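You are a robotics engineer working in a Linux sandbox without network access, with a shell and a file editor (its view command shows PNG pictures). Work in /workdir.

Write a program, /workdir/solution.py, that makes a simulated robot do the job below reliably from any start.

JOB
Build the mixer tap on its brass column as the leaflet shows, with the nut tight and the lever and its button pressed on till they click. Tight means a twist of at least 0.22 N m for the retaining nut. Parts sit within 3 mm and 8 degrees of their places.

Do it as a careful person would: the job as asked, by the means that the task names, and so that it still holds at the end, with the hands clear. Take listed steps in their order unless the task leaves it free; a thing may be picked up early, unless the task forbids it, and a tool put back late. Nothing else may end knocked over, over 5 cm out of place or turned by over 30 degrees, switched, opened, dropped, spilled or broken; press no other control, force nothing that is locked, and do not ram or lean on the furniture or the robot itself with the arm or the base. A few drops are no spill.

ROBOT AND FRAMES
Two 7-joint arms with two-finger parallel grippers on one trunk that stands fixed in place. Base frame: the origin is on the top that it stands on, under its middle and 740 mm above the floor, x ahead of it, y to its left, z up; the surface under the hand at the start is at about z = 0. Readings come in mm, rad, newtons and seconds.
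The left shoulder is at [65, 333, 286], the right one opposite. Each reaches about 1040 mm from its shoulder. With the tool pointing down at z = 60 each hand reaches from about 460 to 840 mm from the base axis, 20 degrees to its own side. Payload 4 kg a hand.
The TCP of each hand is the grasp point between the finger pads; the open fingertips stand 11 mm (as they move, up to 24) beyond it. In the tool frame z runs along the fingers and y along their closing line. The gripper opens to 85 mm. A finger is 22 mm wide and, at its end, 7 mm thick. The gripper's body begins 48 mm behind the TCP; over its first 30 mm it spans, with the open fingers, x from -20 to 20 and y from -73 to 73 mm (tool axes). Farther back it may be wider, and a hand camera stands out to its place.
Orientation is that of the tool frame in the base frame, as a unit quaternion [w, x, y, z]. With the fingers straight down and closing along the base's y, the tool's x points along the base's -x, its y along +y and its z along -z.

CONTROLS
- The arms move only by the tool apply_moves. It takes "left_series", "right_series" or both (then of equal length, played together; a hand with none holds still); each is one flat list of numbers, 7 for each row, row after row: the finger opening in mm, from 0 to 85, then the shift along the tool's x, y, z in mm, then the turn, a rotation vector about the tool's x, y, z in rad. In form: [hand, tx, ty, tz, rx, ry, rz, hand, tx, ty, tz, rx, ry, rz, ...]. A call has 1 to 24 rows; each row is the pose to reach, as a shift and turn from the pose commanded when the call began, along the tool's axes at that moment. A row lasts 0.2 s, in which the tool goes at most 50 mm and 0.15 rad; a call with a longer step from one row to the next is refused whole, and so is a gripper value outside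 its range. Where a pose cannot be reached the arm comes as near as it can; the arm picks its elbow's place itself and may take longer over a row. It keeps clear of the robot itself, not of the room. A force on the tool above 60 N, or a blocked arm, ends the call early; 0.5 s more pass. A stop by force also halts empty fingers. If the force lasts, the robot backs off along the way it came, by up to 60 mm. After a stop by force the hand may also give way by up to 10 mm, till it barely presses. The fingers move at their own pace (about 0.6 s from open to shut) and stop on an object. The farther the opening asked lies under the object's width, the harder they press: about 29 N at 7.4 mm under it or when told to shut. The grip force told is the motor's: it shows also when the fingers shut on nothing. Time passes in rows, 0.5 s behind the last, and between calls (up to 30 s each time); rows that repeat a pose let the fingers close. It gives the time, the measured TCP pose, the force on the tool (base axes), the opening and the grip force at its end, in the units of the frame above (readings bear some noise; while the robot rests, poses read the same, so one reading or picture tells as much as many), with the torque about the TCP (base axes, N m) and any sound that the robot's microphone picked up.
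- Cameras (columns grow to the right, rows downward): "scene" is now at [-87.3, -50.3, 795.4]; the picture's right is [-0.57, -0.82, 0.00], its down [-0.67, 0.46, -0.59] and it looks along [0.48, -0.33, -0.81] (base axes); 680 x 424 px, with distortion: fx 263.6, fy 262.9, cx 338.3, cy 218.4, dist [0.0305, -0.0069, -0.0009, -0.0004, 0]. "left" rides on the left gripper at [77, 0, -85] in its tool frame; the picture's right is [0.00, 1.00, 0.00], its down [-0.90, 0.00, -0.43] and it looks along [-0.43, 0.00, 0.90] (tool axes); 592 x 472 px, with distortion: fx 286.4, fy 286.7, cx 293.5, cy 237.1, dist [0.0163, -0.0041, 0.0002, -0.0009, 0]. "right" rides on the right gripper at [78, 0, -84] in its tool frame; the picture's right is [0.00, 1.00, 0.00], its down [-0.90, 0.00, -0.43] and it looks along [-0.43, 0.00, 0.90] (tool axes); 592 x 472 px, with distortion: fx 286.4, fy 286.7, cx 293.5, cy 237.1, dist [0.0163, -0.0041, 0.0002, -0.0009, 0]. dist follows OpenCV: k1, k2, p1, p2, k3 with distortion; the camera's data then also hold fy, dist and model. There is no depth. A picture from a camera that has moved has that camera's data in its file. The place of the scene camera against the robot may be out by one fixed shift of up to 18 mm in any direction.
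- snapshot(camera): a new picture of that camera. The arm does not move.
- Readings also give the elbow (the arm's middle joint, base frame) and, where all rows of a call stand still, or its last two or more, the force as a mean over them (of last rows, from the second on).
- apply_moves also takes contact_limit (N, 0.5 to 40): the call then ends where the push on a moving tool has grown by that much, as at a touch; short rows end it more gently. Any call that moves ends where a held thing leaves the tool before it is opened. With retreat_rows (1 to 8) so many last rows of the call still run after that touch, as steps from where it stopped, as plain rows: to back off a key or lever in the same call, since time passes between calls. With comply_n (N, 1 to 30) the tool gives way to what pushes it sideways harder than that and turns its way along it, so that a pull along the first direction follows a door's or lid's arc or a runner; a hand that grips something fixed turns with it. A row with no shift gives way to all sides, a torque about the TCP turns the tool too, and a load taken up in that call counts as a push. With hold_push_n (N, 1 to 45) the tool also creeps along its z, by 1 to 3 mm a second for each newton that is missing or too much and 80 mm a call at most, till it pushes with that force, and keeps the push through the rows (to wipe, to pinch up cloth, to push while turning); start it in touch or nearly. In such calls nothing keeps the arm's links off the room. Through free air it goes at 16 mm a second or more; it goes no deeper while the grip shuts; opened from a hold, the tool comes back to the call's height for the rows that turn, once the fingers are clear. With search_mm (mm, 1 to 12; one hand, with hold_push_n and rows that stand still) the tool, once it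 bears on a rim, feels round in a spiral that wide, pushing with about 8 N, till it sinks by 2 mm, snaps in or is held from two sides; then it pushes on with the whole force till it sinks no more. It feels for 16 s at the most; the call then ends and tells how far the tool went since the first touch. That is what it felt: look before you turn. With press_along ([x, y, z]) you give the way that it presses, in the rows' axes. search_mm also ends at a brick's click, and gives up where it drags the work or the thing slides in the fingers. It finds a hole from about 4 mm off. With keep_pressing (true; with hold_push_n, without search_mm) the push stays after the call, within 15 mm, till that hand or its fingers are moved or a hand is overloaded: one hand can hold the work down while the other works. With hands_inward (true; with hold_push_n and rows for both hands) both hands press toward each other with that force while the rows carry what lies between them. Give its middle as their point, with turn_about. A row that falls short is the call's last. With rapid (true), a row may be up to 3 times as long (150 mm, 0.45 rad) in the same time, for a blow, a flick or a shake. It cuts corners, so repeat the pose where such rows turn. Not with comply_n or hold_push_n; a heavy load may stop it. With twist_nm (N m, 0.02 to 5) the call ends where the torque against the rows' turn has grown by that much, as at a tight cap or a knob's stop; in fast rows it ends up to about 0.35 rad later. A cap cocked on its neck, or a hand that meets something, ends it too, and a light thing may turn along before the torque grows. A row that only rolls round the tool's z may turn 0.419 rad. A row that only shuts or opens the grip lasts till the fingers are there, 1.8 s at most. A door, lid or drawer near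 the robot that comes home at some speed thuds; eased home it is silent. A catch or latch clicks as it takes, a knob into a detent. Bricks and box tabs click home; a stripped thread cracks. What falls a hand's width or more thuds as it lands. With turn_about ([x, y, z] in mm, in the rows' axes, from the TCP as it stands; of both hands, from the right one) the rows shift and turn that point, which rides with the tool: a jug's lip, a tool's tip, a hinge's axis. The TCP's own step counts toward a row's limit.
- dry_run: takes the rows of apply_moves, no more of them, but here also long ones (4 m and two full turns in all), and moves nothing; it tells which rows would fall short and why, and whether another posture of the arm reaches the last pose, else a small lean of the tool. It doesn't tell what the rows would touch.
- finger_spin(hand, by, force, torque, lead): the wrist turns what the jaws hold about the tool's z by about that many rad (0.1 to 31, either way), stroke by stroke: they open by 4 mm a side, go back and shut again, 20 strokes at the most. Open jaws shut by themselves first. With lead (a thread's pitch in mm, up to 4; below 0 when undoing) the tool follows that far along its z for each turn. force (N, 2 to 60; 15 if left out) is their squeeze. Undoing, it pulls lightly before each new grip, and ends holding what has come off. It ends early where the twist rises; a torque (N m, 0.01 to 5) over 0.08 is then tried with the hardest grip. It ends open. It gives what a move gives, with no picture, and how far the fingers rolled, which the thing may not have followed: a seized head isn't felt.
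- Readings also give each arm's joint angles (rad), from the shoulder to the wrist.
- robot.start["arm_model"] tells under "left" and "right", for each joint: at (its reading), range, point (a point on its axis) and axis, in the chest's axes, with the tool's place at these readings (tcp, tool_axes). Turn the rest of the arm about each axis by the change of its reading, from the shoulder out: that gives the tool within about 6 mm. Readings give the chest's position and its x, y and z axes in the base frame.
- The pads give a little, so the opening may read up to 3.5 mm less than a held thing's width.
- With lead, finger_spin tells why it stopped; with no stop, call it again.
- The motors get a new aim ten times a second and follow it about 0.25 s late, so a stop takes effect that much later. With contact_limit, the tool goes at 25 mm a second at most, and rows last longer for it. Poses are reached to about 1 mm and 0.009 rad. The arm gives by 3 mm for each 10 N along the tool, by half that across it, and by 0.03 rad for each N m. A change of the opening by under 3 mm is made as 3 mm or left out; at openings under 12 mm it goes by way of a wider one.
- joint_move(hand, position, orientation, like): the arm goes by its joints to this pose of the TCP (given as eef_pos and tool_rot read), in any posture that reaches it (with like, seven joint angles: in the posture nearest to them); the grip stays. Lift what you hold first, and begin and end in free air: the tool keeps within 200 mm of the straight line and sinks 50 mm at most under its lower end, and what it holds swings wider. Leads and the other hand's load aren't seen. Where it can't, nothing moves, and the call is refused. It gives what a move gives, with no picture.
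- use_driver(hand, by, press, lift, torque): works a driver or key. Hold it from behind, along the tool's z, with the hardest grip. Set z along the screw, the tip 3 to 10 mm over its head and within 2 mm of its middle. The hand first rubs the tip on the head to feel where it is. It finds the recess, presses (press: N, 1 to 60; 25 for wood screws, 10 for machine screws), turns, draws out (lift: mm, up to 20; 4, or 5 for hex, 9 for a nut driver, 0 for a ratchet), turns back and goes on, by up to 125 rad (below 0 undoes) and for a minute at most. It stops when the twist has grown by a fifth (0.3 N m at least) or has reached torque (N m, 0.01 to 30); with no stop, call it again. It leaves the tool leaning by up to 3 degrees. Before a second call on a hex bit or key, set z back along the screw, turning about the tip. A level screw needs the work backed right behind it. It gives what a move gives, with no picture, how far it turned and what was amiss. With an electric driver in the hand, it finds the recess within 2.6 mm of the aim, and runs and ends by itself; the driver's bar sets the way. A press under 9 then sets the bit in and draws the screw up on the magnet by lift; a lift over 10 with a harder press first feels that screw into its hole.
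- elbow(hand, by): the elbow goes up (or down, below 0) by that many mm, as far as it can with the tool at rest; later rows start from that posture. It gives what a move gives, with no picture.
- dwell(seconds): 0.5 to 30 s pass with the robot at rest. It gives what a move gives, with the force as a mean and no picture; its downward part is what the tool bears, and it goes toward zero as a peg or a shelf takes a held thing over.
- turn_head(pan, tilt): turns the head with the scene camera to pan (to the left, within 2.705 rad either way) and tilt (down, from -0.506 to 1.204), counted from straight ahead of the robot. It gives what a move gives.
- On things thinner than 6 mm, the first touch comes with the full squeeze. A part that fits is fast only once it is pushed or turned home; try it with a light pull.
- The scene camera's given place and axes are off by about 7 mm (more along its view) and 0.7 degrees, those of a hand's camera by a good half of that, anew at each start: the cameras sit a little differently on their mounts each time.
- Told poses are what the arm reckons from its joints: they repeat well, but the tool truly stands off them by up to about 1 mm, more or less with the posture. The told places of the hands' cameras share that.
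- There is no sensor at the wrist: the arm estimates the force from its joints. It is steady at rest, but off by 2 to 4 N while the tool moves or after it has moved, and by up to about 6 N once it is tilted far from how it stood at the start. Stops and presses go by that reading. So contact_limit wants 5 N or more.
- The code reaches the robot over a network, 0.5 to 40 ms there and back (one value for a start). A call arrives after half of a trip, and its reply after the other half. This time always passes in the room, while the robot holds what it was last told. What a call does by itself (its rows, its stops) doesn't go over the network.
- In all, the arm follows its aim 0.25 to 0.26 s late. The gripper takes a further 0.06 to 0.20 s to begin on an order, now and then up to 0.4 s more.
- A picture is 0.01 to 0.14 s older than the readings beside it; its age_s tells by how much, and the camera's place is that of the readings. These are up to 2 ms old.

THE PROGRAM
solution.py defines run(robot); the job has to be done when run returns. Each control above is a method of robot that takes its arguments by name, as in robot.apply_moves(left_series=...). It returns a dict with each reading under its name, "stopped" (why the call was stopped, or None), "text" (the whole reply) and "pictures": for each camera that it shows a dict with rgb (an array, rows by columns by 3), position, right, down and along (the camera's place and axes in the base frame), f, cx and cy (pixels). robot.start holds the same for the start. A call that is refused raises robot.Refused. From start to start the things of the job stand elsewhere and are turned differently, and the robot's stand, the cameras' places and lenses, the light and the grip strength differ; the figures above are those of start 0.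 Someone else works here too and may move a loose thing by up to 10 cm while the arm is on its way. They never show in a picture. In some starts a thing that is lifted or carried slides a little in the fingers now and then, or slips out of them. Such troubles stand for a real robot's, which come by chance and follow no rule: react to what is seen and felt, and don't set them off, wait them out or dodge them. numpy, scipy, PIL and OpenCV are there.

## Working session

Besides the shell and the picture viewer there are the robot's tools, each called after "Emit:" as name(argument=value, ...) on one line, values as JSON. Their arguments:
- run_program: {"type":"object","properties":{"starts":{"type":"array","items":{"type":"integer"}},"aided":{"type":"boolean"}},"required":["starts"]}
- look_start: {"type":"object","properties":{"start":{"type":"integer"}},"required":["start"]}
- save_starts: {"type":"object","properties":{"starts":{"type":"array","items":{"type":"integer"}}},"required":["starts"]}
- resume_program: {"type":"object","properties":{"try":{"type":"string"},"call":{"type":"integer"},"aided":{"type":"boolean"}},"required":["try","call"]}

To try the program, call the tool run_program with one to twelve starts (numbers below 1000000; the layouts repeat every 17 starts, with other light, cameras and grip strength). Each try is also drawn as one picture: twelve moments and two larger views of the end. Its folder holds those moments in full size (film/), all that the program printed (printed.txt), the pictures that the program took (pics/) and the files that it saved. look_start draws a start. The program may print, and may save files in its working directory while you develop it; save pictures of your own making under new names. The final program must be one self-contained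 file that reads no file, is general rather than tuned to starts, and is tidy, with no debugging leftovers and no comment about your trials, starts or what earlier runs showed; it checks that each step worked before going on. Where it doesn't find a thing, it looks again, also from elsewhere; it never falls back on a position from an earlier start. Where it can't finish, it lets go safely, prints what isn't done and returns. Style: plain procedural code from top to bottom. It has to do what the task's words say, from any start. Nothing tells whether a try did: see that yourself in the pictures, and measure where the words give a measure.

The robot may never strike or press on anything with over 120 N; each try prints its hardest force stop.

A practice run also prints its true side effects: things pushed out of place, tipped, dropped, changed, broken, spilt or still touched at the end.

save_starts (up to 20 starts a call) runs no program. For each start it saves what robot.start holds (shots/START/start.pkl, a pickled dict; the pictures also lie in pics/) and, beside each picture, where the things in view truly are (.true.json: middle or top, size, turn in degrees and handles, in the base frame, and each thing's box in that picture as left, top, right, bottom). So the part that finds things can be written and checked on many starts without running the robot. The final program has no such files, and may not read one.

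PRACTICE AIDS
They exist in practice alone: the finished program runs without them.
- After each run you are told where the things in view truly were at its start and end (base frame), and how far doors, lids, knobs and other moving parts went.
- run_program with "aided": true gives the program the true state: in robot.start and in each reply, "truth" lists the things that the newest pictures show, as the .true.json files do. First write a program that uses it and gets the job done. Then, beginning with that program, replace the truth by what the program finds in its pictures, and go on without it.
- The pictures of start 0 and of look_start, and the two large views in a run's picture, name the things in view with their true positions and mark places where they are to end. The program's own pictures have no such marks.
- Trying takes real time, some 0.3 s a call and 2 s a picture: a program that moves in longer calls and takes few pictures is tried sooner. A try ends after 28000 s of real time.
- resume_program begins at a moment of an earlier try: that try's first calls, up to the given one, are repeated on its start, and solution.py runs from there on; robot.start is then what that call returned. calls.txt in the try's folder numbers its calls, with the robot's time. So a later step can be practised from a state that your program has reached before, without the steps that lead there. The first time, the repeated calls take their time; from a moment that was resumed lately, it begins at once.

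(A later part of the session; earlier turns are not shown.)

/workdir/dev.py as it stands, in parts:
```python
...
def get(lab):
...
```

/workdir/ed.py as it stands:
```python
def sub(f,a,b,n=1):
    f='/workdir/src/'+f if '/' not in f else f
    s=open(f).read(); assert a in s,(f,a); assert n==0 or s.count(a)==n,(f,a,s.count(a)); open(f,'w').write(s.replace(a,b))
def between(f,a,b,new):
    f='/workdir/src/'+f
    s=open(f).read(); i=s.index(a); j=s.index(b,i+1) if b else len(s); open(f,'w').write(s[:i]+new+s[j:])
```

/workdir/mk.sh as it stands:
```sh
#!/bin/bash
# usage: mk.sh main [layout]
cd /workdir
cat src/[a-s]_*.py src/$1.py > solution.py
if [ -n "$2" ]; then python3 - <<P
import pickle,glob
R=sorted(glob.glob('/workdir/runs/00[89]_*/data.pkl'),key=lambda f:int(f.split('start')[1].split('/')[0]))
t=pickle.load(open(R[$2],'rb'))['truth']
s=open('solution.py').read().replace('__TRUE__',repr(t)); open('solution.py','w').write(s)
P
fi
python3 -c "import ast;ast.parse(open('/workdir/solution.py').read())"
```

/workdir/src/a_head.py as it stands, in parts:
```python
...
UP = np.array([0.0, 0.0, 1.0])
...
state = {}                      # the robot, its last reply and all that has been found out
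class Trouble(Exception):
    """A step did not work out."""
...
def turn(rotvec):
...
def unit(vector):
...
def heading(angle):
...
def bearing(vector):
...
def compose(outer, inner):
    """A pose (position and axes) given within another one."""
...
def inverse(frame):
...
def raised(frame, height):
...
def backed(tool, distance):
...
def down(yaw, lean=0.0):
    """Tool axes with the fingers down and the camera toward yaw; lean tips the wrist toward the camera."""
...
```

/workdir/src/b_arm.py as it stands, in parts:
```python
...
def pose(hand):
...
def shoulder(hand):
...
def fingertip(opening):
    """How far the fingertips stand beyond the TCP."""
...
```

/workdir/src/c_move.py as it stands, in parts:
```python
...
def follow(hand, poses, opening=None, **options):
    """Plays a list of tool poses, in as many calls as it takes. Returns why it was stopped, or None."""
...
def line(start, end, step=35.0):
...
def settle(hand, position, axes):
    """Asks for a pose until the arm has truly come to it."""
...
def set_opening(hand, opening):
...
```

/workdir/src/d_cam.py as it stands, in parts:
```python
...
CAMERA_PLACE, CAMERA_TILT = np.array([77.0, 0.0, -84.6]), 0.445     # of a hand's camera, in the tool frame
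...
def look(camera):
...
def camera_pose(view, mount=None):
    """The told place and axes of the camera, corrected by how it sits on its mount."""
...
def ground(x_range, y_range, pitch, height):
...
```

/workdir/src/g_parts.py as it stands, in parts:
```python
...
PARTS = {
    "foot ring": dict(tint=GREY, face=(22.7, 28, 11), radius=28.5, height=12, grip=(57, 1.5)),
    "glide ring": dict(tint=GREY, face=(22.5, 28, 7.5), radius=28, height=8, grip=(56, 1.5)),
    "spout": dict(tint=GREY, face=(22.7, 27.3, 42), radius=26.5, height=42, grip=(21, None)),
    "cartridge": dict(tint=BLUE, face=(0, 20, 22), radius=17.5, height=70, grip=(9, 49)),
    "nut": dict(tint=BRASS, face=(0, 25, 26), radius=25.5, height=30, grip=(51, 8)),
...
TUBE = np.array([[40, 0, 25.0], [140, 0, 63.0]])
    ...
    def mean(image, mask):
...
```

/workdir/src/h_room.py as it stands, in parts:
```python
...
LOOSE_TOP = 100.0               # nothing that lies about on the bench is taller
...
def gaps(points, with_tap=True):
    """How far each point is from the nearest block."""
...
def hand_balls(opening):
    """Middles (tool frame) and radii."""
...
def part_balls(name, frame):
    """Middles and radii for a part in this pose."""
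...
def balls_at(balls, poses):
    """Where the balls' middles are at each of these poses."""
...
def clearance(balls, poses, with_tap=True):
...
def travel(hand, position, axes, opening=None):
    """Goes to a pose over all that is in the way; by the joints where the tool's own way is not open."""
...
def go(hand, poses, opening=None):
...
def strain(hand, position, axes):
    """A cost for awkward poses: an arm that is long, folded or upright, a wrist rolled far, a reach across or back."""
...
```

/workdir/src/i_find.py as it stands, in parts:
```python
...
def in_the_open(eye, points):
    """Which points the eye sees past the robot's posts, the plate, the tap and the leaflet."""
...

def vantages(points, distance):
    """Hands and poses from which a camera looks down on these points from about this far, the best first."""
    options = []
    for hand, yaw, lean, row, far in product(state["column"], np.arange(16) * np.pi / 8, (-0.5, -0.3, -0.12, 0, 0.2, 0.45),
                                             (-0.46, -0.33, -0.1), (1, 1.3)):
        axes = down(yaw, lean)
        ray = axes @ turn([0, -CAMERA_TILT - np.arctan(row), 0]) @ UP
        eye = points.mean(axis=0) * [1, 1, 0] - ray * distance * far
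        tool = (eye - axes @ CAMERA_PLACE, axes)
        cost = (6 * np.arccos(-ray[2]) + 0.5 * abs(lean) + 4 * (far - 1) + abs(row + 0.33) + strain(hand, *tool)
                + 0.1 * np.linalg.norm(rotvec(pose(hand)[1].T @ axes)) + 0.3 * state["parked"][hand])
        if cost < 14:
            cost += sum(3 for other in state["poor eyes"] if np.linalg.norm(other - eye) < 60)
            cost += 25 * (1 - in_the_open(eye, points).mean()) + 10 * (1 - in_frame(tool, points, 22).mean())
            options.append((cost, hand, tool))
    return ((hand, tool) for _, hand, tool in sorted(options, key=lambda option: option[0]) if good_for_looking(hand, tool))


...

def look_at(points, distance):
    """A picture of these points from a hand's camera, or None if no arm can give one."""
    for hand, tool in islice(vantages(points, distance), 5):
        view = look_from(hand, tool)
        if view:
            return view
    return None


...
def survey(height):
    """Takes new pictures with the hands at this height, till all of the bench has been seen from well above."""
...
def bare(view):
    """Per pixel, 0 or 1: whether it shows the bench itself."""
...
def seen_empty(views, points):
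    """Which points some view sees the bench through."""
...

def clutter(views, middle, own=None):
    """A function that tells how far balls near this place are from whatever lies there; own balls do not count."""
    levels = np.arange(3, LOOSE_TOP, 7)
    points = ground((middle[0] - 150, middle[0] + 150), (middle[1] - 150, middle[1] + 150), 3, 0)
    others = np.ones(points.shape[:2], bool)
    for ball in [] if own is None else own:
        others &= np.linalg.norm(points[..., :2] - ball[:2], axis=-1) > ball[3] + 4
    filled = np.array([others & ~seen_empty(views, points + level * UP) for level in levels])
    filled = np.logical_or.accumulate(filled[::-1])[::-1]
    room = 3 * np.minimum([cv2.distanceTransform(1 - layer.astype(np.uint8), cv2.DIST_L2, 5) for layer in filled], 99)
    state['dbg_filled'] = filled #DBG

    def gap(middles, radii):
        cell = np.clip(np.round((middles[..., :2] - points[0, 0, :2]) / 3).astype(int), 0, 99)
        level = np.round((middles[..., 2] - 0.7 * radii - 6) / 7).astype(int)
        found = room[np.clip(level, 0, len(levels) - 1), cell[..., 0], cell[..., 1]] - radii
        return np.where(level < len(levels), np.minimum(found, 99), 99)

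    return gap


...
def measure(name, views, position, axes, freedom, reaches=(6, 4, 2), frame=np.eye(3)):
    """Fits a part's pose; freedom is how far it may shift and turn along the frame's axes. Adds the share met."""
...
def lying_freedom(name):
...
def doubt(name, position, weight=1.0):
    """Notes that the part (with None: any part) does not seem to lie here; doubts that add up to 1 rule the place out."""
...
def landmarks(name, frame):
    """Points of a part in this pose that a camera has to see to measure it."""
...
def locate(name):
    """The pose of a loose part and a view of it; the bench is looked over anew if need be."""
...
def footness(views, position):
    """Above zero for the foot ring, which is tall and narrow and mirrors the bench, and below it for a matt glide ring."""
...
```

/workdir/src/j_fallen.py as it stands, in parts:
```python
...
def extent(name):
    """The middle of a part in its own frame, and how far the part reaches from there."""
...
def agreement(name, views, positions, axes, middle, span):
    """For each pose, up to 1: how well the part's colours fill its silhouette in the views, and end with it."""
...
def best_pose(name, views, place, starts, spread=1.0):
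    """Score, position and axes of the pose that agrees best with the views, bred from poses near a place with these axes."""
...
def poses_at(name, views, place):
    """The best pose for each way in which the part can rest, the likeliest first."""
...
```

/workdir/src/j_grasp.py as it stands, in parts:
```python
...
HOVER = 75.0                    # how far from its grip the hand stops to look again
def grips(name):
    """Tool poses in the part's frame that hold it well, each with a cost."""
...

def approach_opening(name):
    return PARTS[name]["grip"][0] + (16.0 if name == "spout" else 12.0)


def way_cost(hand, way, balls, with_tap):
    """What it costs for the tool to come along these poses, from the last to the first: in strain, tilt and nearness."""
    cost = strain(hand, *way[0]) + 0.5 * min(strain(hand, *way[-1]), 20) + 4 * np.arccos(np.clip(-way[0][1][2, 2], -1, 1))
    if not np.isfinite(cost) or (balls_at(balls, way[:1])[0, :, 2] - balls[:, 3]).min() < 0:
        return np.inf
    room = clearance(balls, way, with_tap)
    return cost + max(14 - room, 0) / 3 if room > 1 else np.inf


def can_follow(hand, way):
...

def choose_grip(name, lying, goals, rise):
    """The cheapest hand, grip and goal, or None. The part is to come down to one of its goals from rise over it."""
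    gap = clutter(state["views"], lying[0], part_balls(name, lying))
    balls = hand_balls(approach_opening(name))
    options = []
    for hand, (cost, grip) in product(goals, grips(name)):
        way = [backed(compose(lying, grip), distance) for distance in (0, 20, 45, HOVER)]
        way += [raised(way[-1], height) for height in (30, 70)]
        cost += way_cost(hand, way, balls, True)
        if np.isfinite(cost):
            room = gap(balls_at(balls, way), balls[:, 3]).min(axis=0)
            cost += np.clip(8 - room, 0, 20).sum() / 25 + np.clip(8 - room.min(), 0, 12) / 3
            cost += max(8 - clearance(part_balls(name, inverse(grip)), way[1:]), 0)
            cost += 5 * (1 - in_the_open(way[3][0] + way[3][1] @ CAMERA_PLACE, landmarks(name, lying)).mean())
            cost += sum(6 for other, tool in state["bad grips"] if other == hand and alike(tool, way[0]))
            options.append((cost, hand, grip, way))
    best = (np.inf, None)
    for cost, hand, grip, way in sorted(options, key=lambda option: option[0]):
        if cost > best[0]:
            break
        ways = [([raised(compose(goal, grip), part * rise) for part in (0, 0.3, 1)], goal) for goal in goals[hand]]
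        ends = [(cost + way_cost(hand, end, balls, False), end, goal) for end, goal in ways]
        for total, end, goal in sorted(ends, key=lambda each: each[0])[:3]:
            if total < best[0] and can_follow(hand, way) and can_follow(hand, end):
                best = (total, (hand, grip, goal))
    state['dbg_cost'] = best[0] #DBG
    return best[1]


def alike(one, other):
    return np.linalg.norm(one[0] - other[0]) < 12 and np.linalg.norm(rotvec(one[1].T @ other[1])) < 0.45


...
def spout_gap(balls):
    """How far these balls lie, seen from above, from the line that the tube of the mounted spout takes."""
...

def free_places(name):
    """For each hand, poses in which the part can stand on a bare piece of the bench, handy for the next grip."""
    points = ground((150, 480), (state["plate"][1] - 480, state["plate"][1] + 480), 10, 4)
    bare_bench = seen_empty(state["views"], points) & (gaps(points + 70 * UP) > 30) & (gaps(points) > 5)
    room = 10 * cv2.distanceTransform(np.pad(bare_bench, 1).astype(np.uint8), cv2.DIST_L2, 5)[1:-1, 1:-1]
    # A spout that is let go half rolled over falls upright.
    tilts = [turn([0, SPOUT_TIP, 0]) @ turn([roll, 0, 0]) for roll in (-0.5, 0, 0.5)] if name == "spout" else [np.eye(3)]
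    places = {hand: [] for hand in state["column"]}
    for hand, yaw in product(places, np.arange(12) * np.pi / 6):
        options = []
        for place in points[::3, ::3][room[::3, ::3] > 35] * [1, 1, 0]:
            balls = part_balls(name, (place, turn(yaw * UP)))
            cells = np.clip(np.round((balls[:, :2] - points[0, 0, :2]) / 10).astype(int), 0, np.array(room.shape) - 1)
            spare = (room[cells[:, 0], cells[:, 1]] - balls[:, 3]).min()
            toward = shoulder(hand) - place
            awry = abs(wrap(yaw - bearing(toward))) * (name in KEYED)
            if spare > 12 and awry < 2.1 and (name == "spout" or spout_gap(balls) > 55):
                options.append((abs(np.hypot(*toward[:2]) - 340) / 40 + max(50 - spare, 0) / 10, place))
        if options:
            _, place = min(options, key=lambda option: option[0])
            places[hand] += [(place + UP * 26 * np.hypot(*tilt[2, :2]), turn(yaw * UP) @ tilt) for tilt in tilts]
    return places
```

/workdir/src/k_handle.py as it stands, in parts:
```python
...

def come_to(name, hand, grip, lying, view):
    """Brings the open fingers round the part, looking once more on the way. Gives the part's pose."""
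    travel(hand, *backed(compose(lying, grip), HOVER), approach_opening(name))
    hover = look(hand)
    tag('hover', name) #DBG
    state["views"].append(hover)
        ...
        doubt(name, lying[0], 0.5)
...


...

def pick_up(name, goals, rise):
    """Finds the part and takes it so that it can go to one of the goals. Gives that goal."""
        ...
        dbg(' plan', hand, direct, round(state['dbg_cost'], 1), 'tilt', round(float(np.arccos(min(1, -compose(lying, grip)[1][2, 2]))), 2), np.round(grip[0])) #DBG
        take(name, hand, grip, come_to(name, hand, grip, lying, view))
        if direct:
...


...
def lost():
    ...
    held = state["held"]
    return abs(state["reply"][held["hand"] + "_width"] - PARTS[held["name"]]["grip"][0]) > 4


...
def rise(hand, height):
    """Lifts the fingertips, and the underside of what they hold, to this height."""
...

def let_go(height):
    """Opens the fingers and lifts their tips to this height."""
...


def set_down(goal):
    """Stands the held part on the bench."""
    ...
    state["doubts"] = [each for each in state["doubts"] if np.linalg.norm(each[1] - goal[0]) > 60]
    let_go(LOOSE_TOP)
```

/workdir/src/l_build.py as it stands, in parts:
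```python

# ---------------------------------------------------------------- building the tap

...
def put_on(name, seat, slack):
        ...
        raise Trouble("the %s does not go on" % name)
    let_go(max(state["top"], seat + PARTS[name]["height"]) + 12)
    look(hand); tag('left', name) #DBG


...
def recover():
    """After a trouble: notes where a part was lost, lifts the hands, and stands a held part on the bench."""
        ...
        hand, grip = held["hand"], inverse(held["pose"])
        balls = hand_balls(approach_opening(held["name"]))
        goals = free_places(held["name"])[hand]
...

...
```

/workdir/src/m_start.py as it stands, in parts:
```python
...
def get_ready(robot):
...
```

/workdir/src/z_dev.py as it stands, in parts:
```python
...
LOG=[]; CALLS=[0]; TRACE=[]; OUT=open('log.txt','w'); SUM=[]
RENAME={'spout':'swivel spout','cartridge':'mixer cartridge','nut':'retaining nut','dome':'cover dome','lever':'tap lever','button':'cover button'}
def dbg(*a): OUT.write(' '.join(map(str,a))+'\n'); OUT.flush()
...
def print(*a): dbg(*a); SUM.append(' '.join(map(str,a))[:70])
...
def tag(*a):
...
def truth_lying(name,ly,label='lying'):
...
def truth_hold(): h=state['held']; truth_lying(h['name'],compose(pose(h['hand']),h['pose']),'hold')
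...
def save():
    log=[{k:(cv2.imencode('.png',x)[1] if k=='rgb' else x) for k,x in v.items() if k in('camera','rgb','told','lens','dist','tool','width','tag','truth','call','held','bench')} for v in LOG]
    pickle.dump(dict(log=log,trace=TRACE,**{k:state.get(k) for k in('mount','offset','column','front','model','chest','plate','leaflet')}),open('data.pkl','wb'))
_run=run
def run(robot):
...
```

View /workdir/v/a.png

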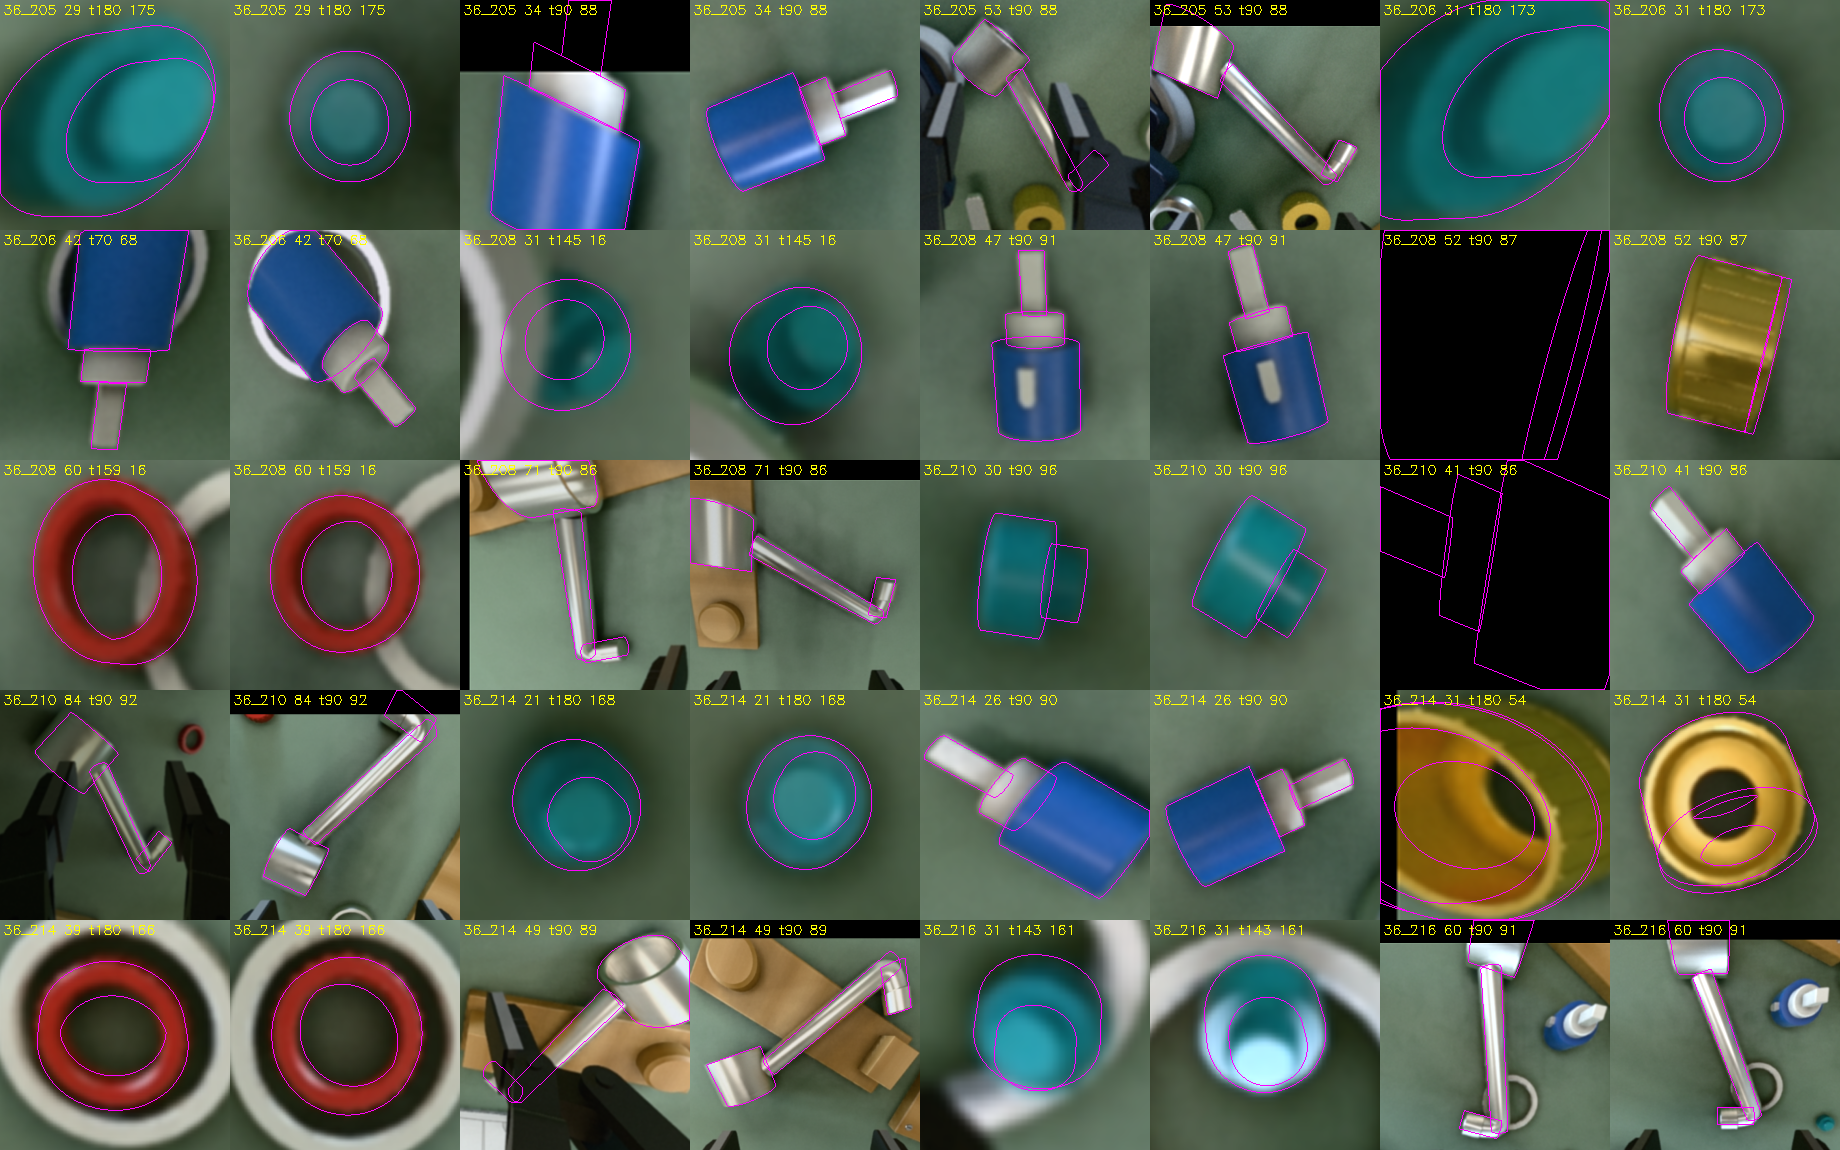

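```bash
cd /workdir; export OMP_NUM_THREADS=1; cat > /tmp/e.py <<'E'
exec(open('/workdir/ed.py').read())
# vantages with other views
sub('i_find.py','''def vantages(points, distance):
    """Hands and poses from which a camera looks down on these points from about this far, the best first."""
    options = []
''','''def vantages(points, distance, others):
    """Hands and poses from which a camera looks down on these points from about this far, unlike the other views."""
    options, rays = [], [unit(points.mean(axis=0) - camera_pose(view)[0]) for view in others]
''')
sub('i_find.py','''            options.append((cost, hand, tool))
    return ((hand''','''            options.append((cost + sum(11 * max(1.1 - np.arccos(min(ray @ other, 1)), 0) for other in rays), hand, tool))
    return ((hand''')
sub('i_find.py','def look_at(points, distance):','def look_at(points, distance, others=()):')
sub('i_find.py','vantages(points, distance), 5)','vantages(points, distance, others), 5)')
between('i_find.py','def clutter(','# ------','''def clutter(views, middle, own=(), pitch=3):
    """A function that tells how far balls within 50 pitches of a place are from whatever lies there, but for own balls."""
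    levels = np.arange(3, LOOSE_TOP, 7)
    points = middle * [1, 1, 0] + pitch * ground((-50, 50), (-50, 50), 1, 0)
    others = np.ones(points.shape[:2], bool)
    for ball in own:
        others &= np.linalg.norm(points[..., :2] - ball[:2], axis=-1) > ball[3] + 4
    filled = np.array([others & ~seen_empty(views, points + level * UP) for level in levels])
    filled = np.logical_or.accumulate(filled[::-1])[::-1]
    room = pitch * np.minimum([cv2.distanceTransform(1 - layer.astype(np.uint8), cv2.DIST_L2, 5) for layer in filled], 99)

    def gap(middles, radii):
        cell = np.clip(np.round((middles[..., :2] - points[0, 0, :2]) / pitch).astype(int), 0, 99)
        level = np.round((middles[..., 2] - 0.7 * radii - 6) / 7).astype(int)
        found = room[np.clip(level, 0, len(levels) - 1), cell[..., 0], cell[..., 1]] - radii
        return np.where(level < len(levels), np.minimum(found, 99), 99)

    return gap


''')
between('j_grasp.py','def approach_opening','def way_cost','''def approach_opening(name, width):
    return width + (16.0 if name == "spout" else 12.0)


''')
between('j_grasp.py','def choose_grip','def alike','''def way_to(tool):
    """The poses by which the hand comes to a grip, from the last to the first."""
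    way = [backed(tool, distance) for distance in (0, 20, 45, HOVER)]
    return way + [raised(way[-1], height) for height in (30, 70)]


def crowding(gap, balls, way):
    """What it costs to come so near to other loose things."""
    room = gap(balls_at(balls, way), balls[:, 3]).min(axis=0)
    return np.clip(8 - room, 0, 20).sum() / 25 + np.clip(8 - room.min(), 0, 12) / 3


def ways_in(name, lying, candidates, balls, pitch):
    """Cost, hand, grip and way for each of these grips that a hand can come to, the cheapest first."""
    gap = clutter(state["views"], lying[0], part_balls(name, lying), pitch)
    options = []
    for hand, (cost, grip) in product(state["column"], candidates):
        way = way_to(compose(lying, grip))
        cost += way_cost(hand, way, balls, True)
        if np.isfinite(cost):
            cost += crowding(gap, balls, way) + max(8 - clearance(part_balls(name, inverse(grip)), way[1:]), 0)
            cost += 5 * (1 - in_the_open(way[3][0] + way[3][1] @ CAMERA_PLACE, landmarks(name, lying)).mean())
            cost += sum(6 for other, tool in state["bad grips"] if other == hand and alike(tool, way[0]))
            options.append((cost, hand, grip, way))
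    return sorted(options, key=lambda option: option[0])


def choose_grip(name, lying, goals, rise):
    """The cheapest hand, grip and goal, or None. The part is to come down to one of its goals from rise over it."""
    balls = hand_balls(approach_opening(name, PARTS[name]["grip"][0]))
    best = (np.inf, None)
    for cost, hand, grip, way in ways_in(name, lying, grips(name), balls, 3):
        if cost > best[0]:
            break
        ways = [([raised(compose(goal, grip), part * rise) for part in (0, 0.3, 1)], goal) for goal in goals[hand]]
        ends = [(cost + way_cost(hand, end, balls, False), end, goal) for end, goal in ways]
        for total, end, goal in sorted(ends, key=lambda each: each[0])[:3]:
            if total < best[0] and can_follow(hand, way) and can_follow(hand, end):
                best = (total, (hand, grip, goal))
    state['dbg_cost'] = best[0] #DBG
    return best[1]


''')
sub('j_grasp.py','''def free_places(name):
    """For each hand, poses in which the part can stand on a bare piece of the bench, handy for the next grip."""
    points = ground((150, 480), (state["plate"][1] - 480, state["plate"][1] + 480), 10, 4)
    bare_bench = seen_empty(state["views"], points) & (gaps(points + 70 * UP) > 30) & (gaps(points) > 5)
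    room = 10 * cv2.distanceTransform(np.pad(bare_bench, 1).astype(np.uint8), cv2.DIST_L2, 5)[1:-1, 1:-1]
''','''def bench_room():
    """Points on the handy part of the bench, and how far round each of them it is bare."""
    points = ground((150, 480), (state["plate"][1] - 480, state["plate"][1] + 480), 10, 4)
    bare_bench = seen_empty(state["views"], points) & (gaps(points + 70 * UP) > 30) & (gaps(points) > 5)
    return points, 10 * cv2.distanceTransform(np.pad(bare_bench, 1).astype(np.uint8), cv2.DIST_L2, 5)[1:-1, 1:-1]


def free_places(name):
    """For each hand, poses in which the part can stand on a bare piece of the bench, handy for the next grip."""
    points, room = bench_room()
''')
between('k_handle.py','def come_to','def pick_up','''def look_again(name, hand, grip, lying, view):
    """Brings the open hand near to its grip and measures the part once more. Gives the part's pose."""
    travel(hand, *backed(compose(lying, grip), HOVER), approach_opening(name, PARTS[name]["grip"][0]))
    hover = look(hand)
    tag('hover', name) #DBG
    state["views"].append(hover)
    position, axes, met = measure(name, [hover], *lying, lying_freedom(name))
    dbg(' hover', np.round(position - lying[0], 1), round(met, 2)) #DBG
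    least, farthest = (0.18, 10) if name == "spout" else (0.3, 6)
    if met < least or np.linalg.norm(position - lying[0]) > farthest:
        doubt(name, lying[0], 0.5)
        raise Trouble("the %s is no longer where it was" % name)
    if name in ("foot ring", "glide ring") and (footness([view, hover], position) > 0) != (name == "foot ring"):
        doubt(name, state.pop("last seen")[0])
        raise Trouble("that ring is not the %s" % name)
    lying = measure(name, [view, hover], position, axes, lying_freedom(name), (3, 2))[:2]
    truth_lying(name, lying) #DBG
    return lying


def take(name, hand, grip, lying, width, leeway):
    """Brings the fingers round the part, which they may miss by leeway, shuts them and lifts it."""
    aim = compose(lying, grip)
    stop = follow(hand, line(pose(hand), backed(aim, 45)) + line(backed(aim, 45), aim, 4), contact_limit=7)
    if stop and np.linalg.norm(pose(hand)[0] - aim[0]) > leeway:
        state["bad grips"].append((hand, aim))
        raise Trouble("a finger met something beside the %s" % name)
    if not stop:
        settle(hand, *aim)
    shut = set_opening(hand, 0)
    tool = pose(hand)
    dbg(' shut', shut) #DBG
    if abs(shut - width) > leeway + 1:
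        set_opening(hand, approach_opening(name, width))
        state["bad grips"].append((hand, tool))
        raise Trouble("the fingers did not close on the %s as they should" % name)
    hold = inverse(grip)
    hold = (hold[0] - tool[1].T @ (tool[0] - aim[0]) * [1, 0, 1], hold[1])
    state["held"] = {"hand": hand, "name": name, "pose": hold, "width": shut}
    truth_hold() #DBG
    doubt(None, lying[0])
    go(hand, line(tool, backed(tool, 20), 7) + line(backed(tool, 20), backed(tool, HOVER), 20))


''')
sub('k_handle.py','take(name, hand, grip, come_to(name, hand, grip, lying, view))','lying = look_again(name, hand, grip, lying, view)\n        take(name, hand, grip, lying, PARTS[name]["grip"][0], 5 if name == "spout" else 2)')
sub('k_handle.py','''    return abs(state["reply"][held["hand"] + "_width"] - PARTS[held["name"]]["grip"][0]) > 4''','''    return abs(state["reply"][held["hand"] + "_width"] - held["width"]) > 4''')
between('k_handle.py','def let_go','def set_down','''def let_go(height, back=0):
    """Opens the fingers, draws them this far back and lifts their tips to this height."""
    held = state["held"]
    set_opening(held["hand"], approach_opening(held["name"], held["width"]))
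    state["held"] = None
    if back:
        go(held["hand"], line(pose(held["hand"]), backed(pose(held["hand"]), back), 8))
    rise(held["hand"], height)


''')
sub('k_handle.py','    let_go(LOOSE_TOP)','    let_go(LOOSE_TOP, 60)')
sub('l_build.py','let_go(max(state["top"], seat + PARTS[name]["height"]) + 12)','let_go(max(state["top"], seat + PARTS[name]["height"]) + 12, 40 * (name == "spout"))')
sub('l_build.py','approach_opening(held["name"]))','approach_opening(held["name"], held["width"]))')
E
python3 /tmp/e.py
cat > src/k_turn.py <<'E'


# ---------------------------------------------------------------- standing a fallen part up

RINGS = ("foot ring", "glide ring", "limiter ring")                             # these are alike from both sides
TIPPING = {"cartridge": 0.08, "button": 0.08, "lever": 1.0}     # let go at up to this tilt (else 0.6), a part falls upright


def tilt_of(axes):
    return float(np.arccos(np.clip(axes[2, 2], -1, 1)))


def pinches(name, axes):
    """The width at which a part with these axes can be held anyhow, and points and closing lines in its frame."""
    if name == "spout":
        along = unit(TUBE[1] - TUBE[0])
        return 21, [(TUBE[0] + far * along, turn(roll * along)[:, 1]) for far in (25, 50) for roll in np.arange(12) * np.pi / 12]
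    if name == "lever" and abs(axes[2, 2]) < 0.5:
        return 28, [(14 * UP, UP)]
    if name == "lever":
        return 42, [(14 * UP, heading(np.pi / 2 + angle)) for angle in (-0.3, 0, 0.3)]
    height, width = {"cartridge": (20, 35), "button": (10, 18)}.get(name, (PARTS[name]["height"] / 2, PARTS[name]["grip"][0]))
    level = bearing(axes[2]) + np.pi / 2
    return width, [(height * UP, heading(level + angle)) for angle in np.arange(12) * np.pi / 12]


def turning_grips(name, axes):
    """The width to be held, and tool poses in the frame of a part with these axes, each with a cost."""
    width, found = pinches(name, axes)[0], []
    for (point, across), side, lean, depth in product(pinches(name, axes)[1], (1, -1), np.arange(-1.3, 1.31, 0.1), (1, 4, 9)):
        rising = abs(axes[2] @ across)
        if rising < (0.75 if name == "spout" else 0.2) or rising < 0.7 and tilt_of(axes) < 0.8:
            ahead = turn(lean * across) @ unit(across * (axes[2] @ across) - axes[2])
            tool = np.column_stack([np.cross(side * across, ahead), side * across, ahead])
            found.append((3 * lean ** 2 + 4 / depth, (point + ahead * (depth - fingertip(width)), tool)))
    return width, found


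def turns_left(name, axes, before):
    """A cost for what remains to be done if a part that lay with the axes before is let go with these."""
    tilt = min(tilt_of(axes), np.pi - tilt_of(axes)) if name in RINGS else tilt_of(axes)
    if tilt < TIPPING.get(name, 0.6):
        return 5 * tilt
    if abs(tilt - np.pi / 2) < 0.08 and name not in RINGS + ("lever", "spout"):
        return 12 if tilt_of(before) > 2.2 else 30
    return 35 if np.linalg.norm(axes[2] - before[2]) < 0.1 and tilt > 1.4 else np.inf


def releases(name, lying, grip, balls):
    """Cost and tool pose (before it is turned and moved to its place) for the two best ways to let a part go."""
    found = []
    for tilt in [(0, lean, 0) for lean in np.arange(-1.4, 1.41, 0.1)] + [(roll, 0, 0) for roll in (-0.9, -0.6, -0.3, 0.3, 0.6, 0.9)]:
        tool = (np.zeros(3), down(0) @ turn(tilt))
        position, axes = compose(tool, inverse(grip))
        cost = turns_left(name, axes, lying[1])
        if np.isfinite(cost):
            height = max(sag(name, axes) - position[2], (balls[:, 3] - balls_at(balls, [tool])[0, :, 2]).max() + 0.5)
            middle = position + axes @ extent(name)[0]
            drop = height + position[2] - sag(name, axes) * (name != "lever")
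            found.append((cost + 3 * np.sum(np.square(tilt)) + drop / (2 if name == "button" else 6), (height * UP - middle * [1, 1, 0], tool[1])))
    return sorted(found, key=lambda each: each[0])[:2]


def choose_turn(name, lying):
    """The width, hand, grip and goal by which a fallen part comes nearest to upright."""
    width, candidates = turning_grips(name, lying[1])
    balls = hand_balls(approach_opening(name, width))
    points, room = bench_room()
    gap = clutter(state["views"], points.mean(axis=(0, 1)), part_balls(name, lying), 12)
    spots = [(max(extent(name)[1] + 50 - spare, 0) / 8, place * [1, 1, 0])
             for place, spare in zip(points[::5, ::5].reshape(-1, 3), room[::5, ::5].ravel())
             if spout_gap(np.array([[*place, 0]])) > extent(name)[1] + 45 or name == "spout"]
    spots = sorted(spots, key=lambda each: each[0])[:30]
    options = [(cost + more, hand, grip, way, tool) for cost, hand, grip, way in ways_in(name, lying, candidates, balls, 6)
               for more, tool in releases(name, lying, grip, balls)]
    best = (np.inf, None)
    for cost, hand, grip, way, tool in islice((each for each in sorted(options, key=lambda option: option[0])
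                                               if can_follow(each[1], each[3])), 20):
        ends = [(cost + more + np.hypot(*(place - shoulder(hand))[:2]) / 200, compose((place, turn(yaw * UP)), tool))
                for (more, place), yaw in product(spots, np.arange(12) * np.pi / 6 + np.random.rand())]
        for total, end in sorted(ends, key=lambda each: each[0] + strain(hand, *each[1]))[:60]:
            total += way_cost(hand, way_to(end), balls, True) + crowding(gap, balls, way_to(end))
            if total < best[0] and can_follow(hand, way_to(end)):
                best = (total, (width, hand, grip, compose(end, inverse(grip))))
    dbg(' turn cost', round(best[0], 1), len(options)) #DBG
    if best[1] is None:
        raise Trouble("no hand can take the %s where it has fallen" % name)
    return best[1]


def turn_up(name, lying, views):
    """Takes a part that has fallen over, and sets it down upright or on the way there."""
    width, hand, grip, goal = choose_turn(name, lying)
    dbg(' turn', hand, 'from', round(tilt_of(lying[1]), 2), 'to', round(tilt_of(goal[1]), 2), 'leans', round(tilt_of(-compose(lying, grip)[1]), 2), round(tilt_of(-compose(goal, grip)[1]), 2), np.round(goal[0])) #DBG
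    travel(hand, *backed(compose(lying, grip), HOVER), approach_opening(name, width))
    hover = look(hand)
    tag('turnhover', name) #DBG
    own_middle, reach = extent(name)
    middle = lying[0] + lying[1] @ own_middle
    _, position, axes = best_pose(name, views + [hover], middle, [lying[1]], 0.3)
    score = agreement(name, [hover], position[None], axes[None], middle, reach + 8)[0]
    dbg(' turn hover', round(float(score), 2), np.round(position + axes @ own_middle - middle, 1)) #DBG
    if score < 0.15:
        raise Trouble("the %s is no longer where it was" % name)
    take(name, hand, grip, (lying[0] + position + axes @ own_middle - middle, lying[1]), width, 5)
    set_down(goal)


def study(name, place):
    """Pictures of a place from above and from all round."""
    reach, views = extent(name)[1], []
    points = place * [1, 1, 0] + np.array([(reach + 10) * heading(angle) + 15 * UP for angle in np.arange(8) * np.pi / 4])
    for _ in range(4):
        view = look_at(points, 180 + 1.2 * reach, views)
        tag('study', name) #DBG
        views += [view] if view else []
    state["views"] += views
    return views
E
cat > src/y4.py <<'E'
def T(name,place):
    ts=[t for v in LOG[-4:] for t in v['truth'] or [] if t['name']==RENAME.get(name,name)]
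    return min(ts,key=lambda t:np.linalg.norm((t['centre']-place)[:2])) if ts else None
def run(robot):
    global turns_left
    np.set_printoptions(precision=2,suppress=True); real=turns_left
    try:
        get_ready(robot); state['poor eyes']=[]; state['bad grips']=[]
        k=int(abs(state['plate'][1])+state['plate'][0]//50*7)//50
        names=['button','nut','dome','lever','glide ring','cartridge','limiter ring','foot ring']
        for name in [names[(k+i)%8] for i in range(8)]:
            dbg('==',name,CALLS[0]); state['bad grips']=[]; state['poor eyes']=[]; state.pop('last seen',None)
            try:
                lying,_=locate(name); place=lying[0]+lying[1]@extent(name)[0]; want=lying
                targets={'lever':[np.pi-0.9]}.get(name,[np.pi/2]+[np.pi]*(name in('button','nut','dome')))
                for target in targets+[0,0,0]:
                    views=study(name,place); t=T(name,place); found=poses_at(name,views,place)
                    s,p,A=found[0]; place=p+A@extent(name)[0]
                    dbg('POSE',name,len(LOG)-4,'true',t and t['tilt'],[(round(float(s),2),round(np.degrees(tilt_of(A)))) for s,p,A in found],t and np.round(place-t['centre'],1))
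                    if not t: break
                    tt=np.radians(t['tilt']); flip=turn([0,np.pi,0])
                    if name not in RINGS: found=[f for f in found if abs(tilt_of(f[2])-tt)<0.5] or found
                    s,p,A=found[0]
                    if name in('nut','dome') and A[:,2]@want[1][:,2]<-0.3: p,A=compose((p,A),(UP*PARTS[name]['height'],flip))
                    if min(abs(tilt_of(A)-x) for x in(0,np.pi/2,np.pi))<0.25 and name not in('lever','spout'):
                        x=min((0,np.pi/2,np.pi),key=lambda x:abs(tilt_of(A)-x)); c=p+A@extent(name)[0]; A=turn(bearing(A[:,2])*UP)@turn([0,x,0]); p=c-A@extent(name)[0]; p[2]=sag(name,A)
                    if target==0 and (tt<0.2 or name in RINGS and tt>2.9): break
                    turns_left=real if target==0 else (lambda n,a,b:0 if (abs(tilt_of(a)-target)<0.07 and (n!='lever' or a[2,0]>0)) else np.inf)
                    state['views']=state['views'][-30:]
                    turn_up(name,(p,A),views); want=state['last seen']; place=want[0]+want[1]@extent(name)[0]
            except Trouble as e:
                dbg('TROUBLE',name,e); recover()
            survey(320)
    except Exception:
        import traceback; dbg('CRASH',traceback.format_exc()[-900:])
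    finally: save()
E
python3 - <<'E'
s=open('/workdir/src/z_dev.py').read(); open('/workdir/src/z_lib.py','w').write(s[:s.index('_run=run')]+open('/workdir/src_bak_1100/z_lib.py').read().split("open('data.pkl','wb'))\n")[1])
E
cat src/z_lib.py src/y4.py > src/y5.py; ./mk.sh y5
cat > t_turn.py <<'E'
exec(open('dev.py').read())
d=get('37_1007'); L=d['log']; state['views']=[v for v in L if v['tag']==''][3:]
for name,tilt,place in (('button',(0,np.pi,0),(373,-264,0)),('button',(0,np.pi/2,0),(373,-264,0)),('lever',(0,np.pi-0.07,0),(447,-230,0)),('lever',(np.pi/2,0,0),(447,-230,0)),('cartridge',(0,np.pi/2,0),(205,-80,0)),('glide ring',(0,np.pi/2,0),(203,57,0)),('nut',(0,np.pi,0),(269,-332,0)),('dome',(0,np.pi/2,0),(312,-168,0)),('spout',(np.pi/2,0,0),(200,200,0))):
  for yaw in (0.3,2.5):
    A=turn(yaw*UP)@turn(tilt); p=np.array(place,float)-A@extent(name)[0]; p[2]=sag(name,A); t0=time.time()
    try:
        w,hand,grip,goal=choose_turn(name,(p,A)); lying=(p,A)
        print(name,hand,'from', round(tilt_of(lying[1]), 2), 'to', round(tilt_of(goal[1]), 2), 'leans', round(tilt_of(-compose(lying, grip)[1]), 2), round(tilt_of(-compose(goal, grip)[1]), 2), np.round(goal[0]),'drop',round(goal[0][2]-sag(name,goal[1]),1),round(time.time()-t0,1))
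    except Trouble as e: print(name,e)
E
python3 t_turn.py
```

```text
 turn cost 29.6 1116
button right from 3.14 to 1.64 leans 0.5 1.0 [ 207. -467.   15.] drop 4.7 2.4
 turn cost 29.6 1116
button right from 3.14 to 1.64 leans 0.5 1.0 [ 207. -467.   15.] drop 4.7 2.4
 turn cost 22.4 176
button right from 1.57 to 0.07 leans 0.2 1.3 [ 400. -415.    1.] drop 0.7 1.0
 turn cost 19.6 200
button left from 1.57 to 0.07 leans 0.6 0.9 [200. 385.   0.] drop 0.0 1.0
 turn cost 44.0 525
lever left from 3.07 to 0.91 leans 1.2 1.1 [240. 325.  25.] drop 8.0 1.9
 turn cost 41.3 849
lever left from 3.07 to 0.87 leans 0.9 1.3 [233. 320.  52.] drop -0.0 2.2
 turn cost 16.1 258
lever right from 1.57 to 0.97 leans 0.1 0.6 [ 321. -385.   17.] drop 0.0 1.1
 turn cost 25.2 360
lever right from 1.57 to 0.97 leans 0.0 0.6 [ 352. -374.   17.] drop 0.0 1.3
 turn cost 16.9 352
cartridge left from 1.57 to 0.07 leans 0.5 1.0 [252. 336.   1.] drop 0.0 1.2
 turn cost 21.7 350
cartridge right from 1.57 to 0.07 leans 0.3 1.2 [249. 282.   1.] drop 0.0 1.3
 turn cost 10.7 324
glide ring left from 1.57 to 2.57 leans 0.2 0.8 [248. 333.  22.] drop 0.0 1.4
 turn cost 10.9 366
glide ring left from 1.57 to 0.57 leans 0.1 0.9 [251. 336.  15.] drop 0.0 1.5
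 turn cost 32.6 2546
nut right from 3.14 to 1.64 leans 0.4 1.1 [249. 220.  28.] drop -0.0 4.3
 turn cost 32.6 2676
nut right from 3.14 to 1.64 leans 0.4 1.1 [251. 170.  28.] drop 0.0 4.6
 turn cost 20.0 300
dome right from 1.57 to 0.47 leans 0.3 0.8 [ 396. -406.   13.] drop 0.0 1.3
 turn cost 16.6 390
dome right from 1.57 to 0.57 leans 0.0 1.0 [ 396. -404.   16.] drop -0.0 1.4
 turn cost 15.3 2375
spout left from 1.57 to 0.2 leans 0.83 0.6 [175. 353.   5.] drop -0.0 5.5
 turn cost 15.0 1059
spout left from 1.57 to 0.54 leans 0.79 0.3 [216. 408.  15.] drop -0.0 5.0
```

```bash
cd /workdir; export OMP_NUM_THREADS=1; cat > /tmp/e.py <<'E'
exec(open('/workdir/ed.py').read())
sub('k_turn.py','np.arange(-1.3, 1.31, 0.1), (1, 4, 9))','np.arange(-13, 14) * np.pi / 32, (1, 4, 9))')
sub('k_turn.py','np.arange(-1.4, 1.41, 0.1)]','np.arange(-14, 15) * np.pi / 32]')
sub('k_turn.py','"button": (10, 18)','"button": (9, 18)')
sub('k_turn.py','''TIPPING = {"cartridge": 0.08, "button": 0.08, "lever": 1.0}     # let go at up to this tilt (else 0.6), a part falls upright
''','')
sub('k_turn.py','''    if tilt < TIPPING.get(name, 0.6):
''','''    falls_upright = {"cartridge": 0.06, "button": 0.06, "lever": 0.7 + 0.35 * axes[2, 0]}.get(name, 0.55)
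    if tilt < falls_upright:
''')
sub('k_turn.py','abs(tilt - np.pi / 2) < 0.08','abs(tilt - np.pi / 2) < 0.06')
E
python3 /tmp/e.py; python3 t_turn.py | grep -v cost;  ./mk.sh y5
```

```text
button right from 3.14 to 1.57 leans 0.59 0.98 [ 257. -418.   11.] drop 2.3 2.9
button right from 3.14 to 1.57 leans 0.59 0.98 [ 257. -418.   11.] drop 2.3 2.8
button right from 1.57 to 0.0 leans 0.59 0.98 [ 400. -465.    1.] drop 1.0 1.0
button left from 1.57 to 0.0 leans 0.79 0.79 [200. 335.   0.] drop 0.0 1.1
lever left from 3.07 to 0.95 leans 1.18 1.08 [238. 340.  22.] drop 5.1 2.0
lever right from 3.07 to 0.95 leans 1.08 1.18 [262. 240.  17.] drop -0.0 2.1
lever right from 1.57 to 0.67 leans 0.1 0.9 [ 317. -392.   14.] drop 1.2 1.1
lever right from 1.57 to 0.67 leans 0.0 0.9 [ 332. -380.   14.] drop 1.2 1.3
cartridge left from 1.57 to 0.0 leans 0.59 0.98 [250. 335.   0.] drop -0.0 1.3
cartridge right from 1.57 to 0.0 leans 0.29 1.28 [250. 235.   0.] drop 0.0 1.3
glide ring left from 1.57 to 0.39 leans 0.39 0.79 [251. 336.  11.] drop 0.0 1.4
glide ring left from 1.57 to 2.65 leans 0.29 0.79 [249. 183.  20.] drop 0.0 1.4
nut right from 3.14 to 1.57 leans 0.59 0.98 [ 351. -450.   26.] drop 0.0 4.3
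nut right from 3.14 to 1.57 leans 0.59 0.98 [ 395. -401.   26.] drop 0.0 4.4
dome right from 1.57 to 0.49 leans 0.29 0.79 [ 395. -357.   14.] drop 0.0 1.4
dome left from 1.57 to 0.49 leans 0.0 1.08 [257. 342.  14.] drop -0.0 1.3
spout left from 1.57 to 0.2 leans 0.83 0.6 [178. 363.   5.] drop 0.0 5.6
spout left from 1.57 to 0.54 leans 0.79 0.3 [216. 409.  16.] drop 0.0 5.2
```

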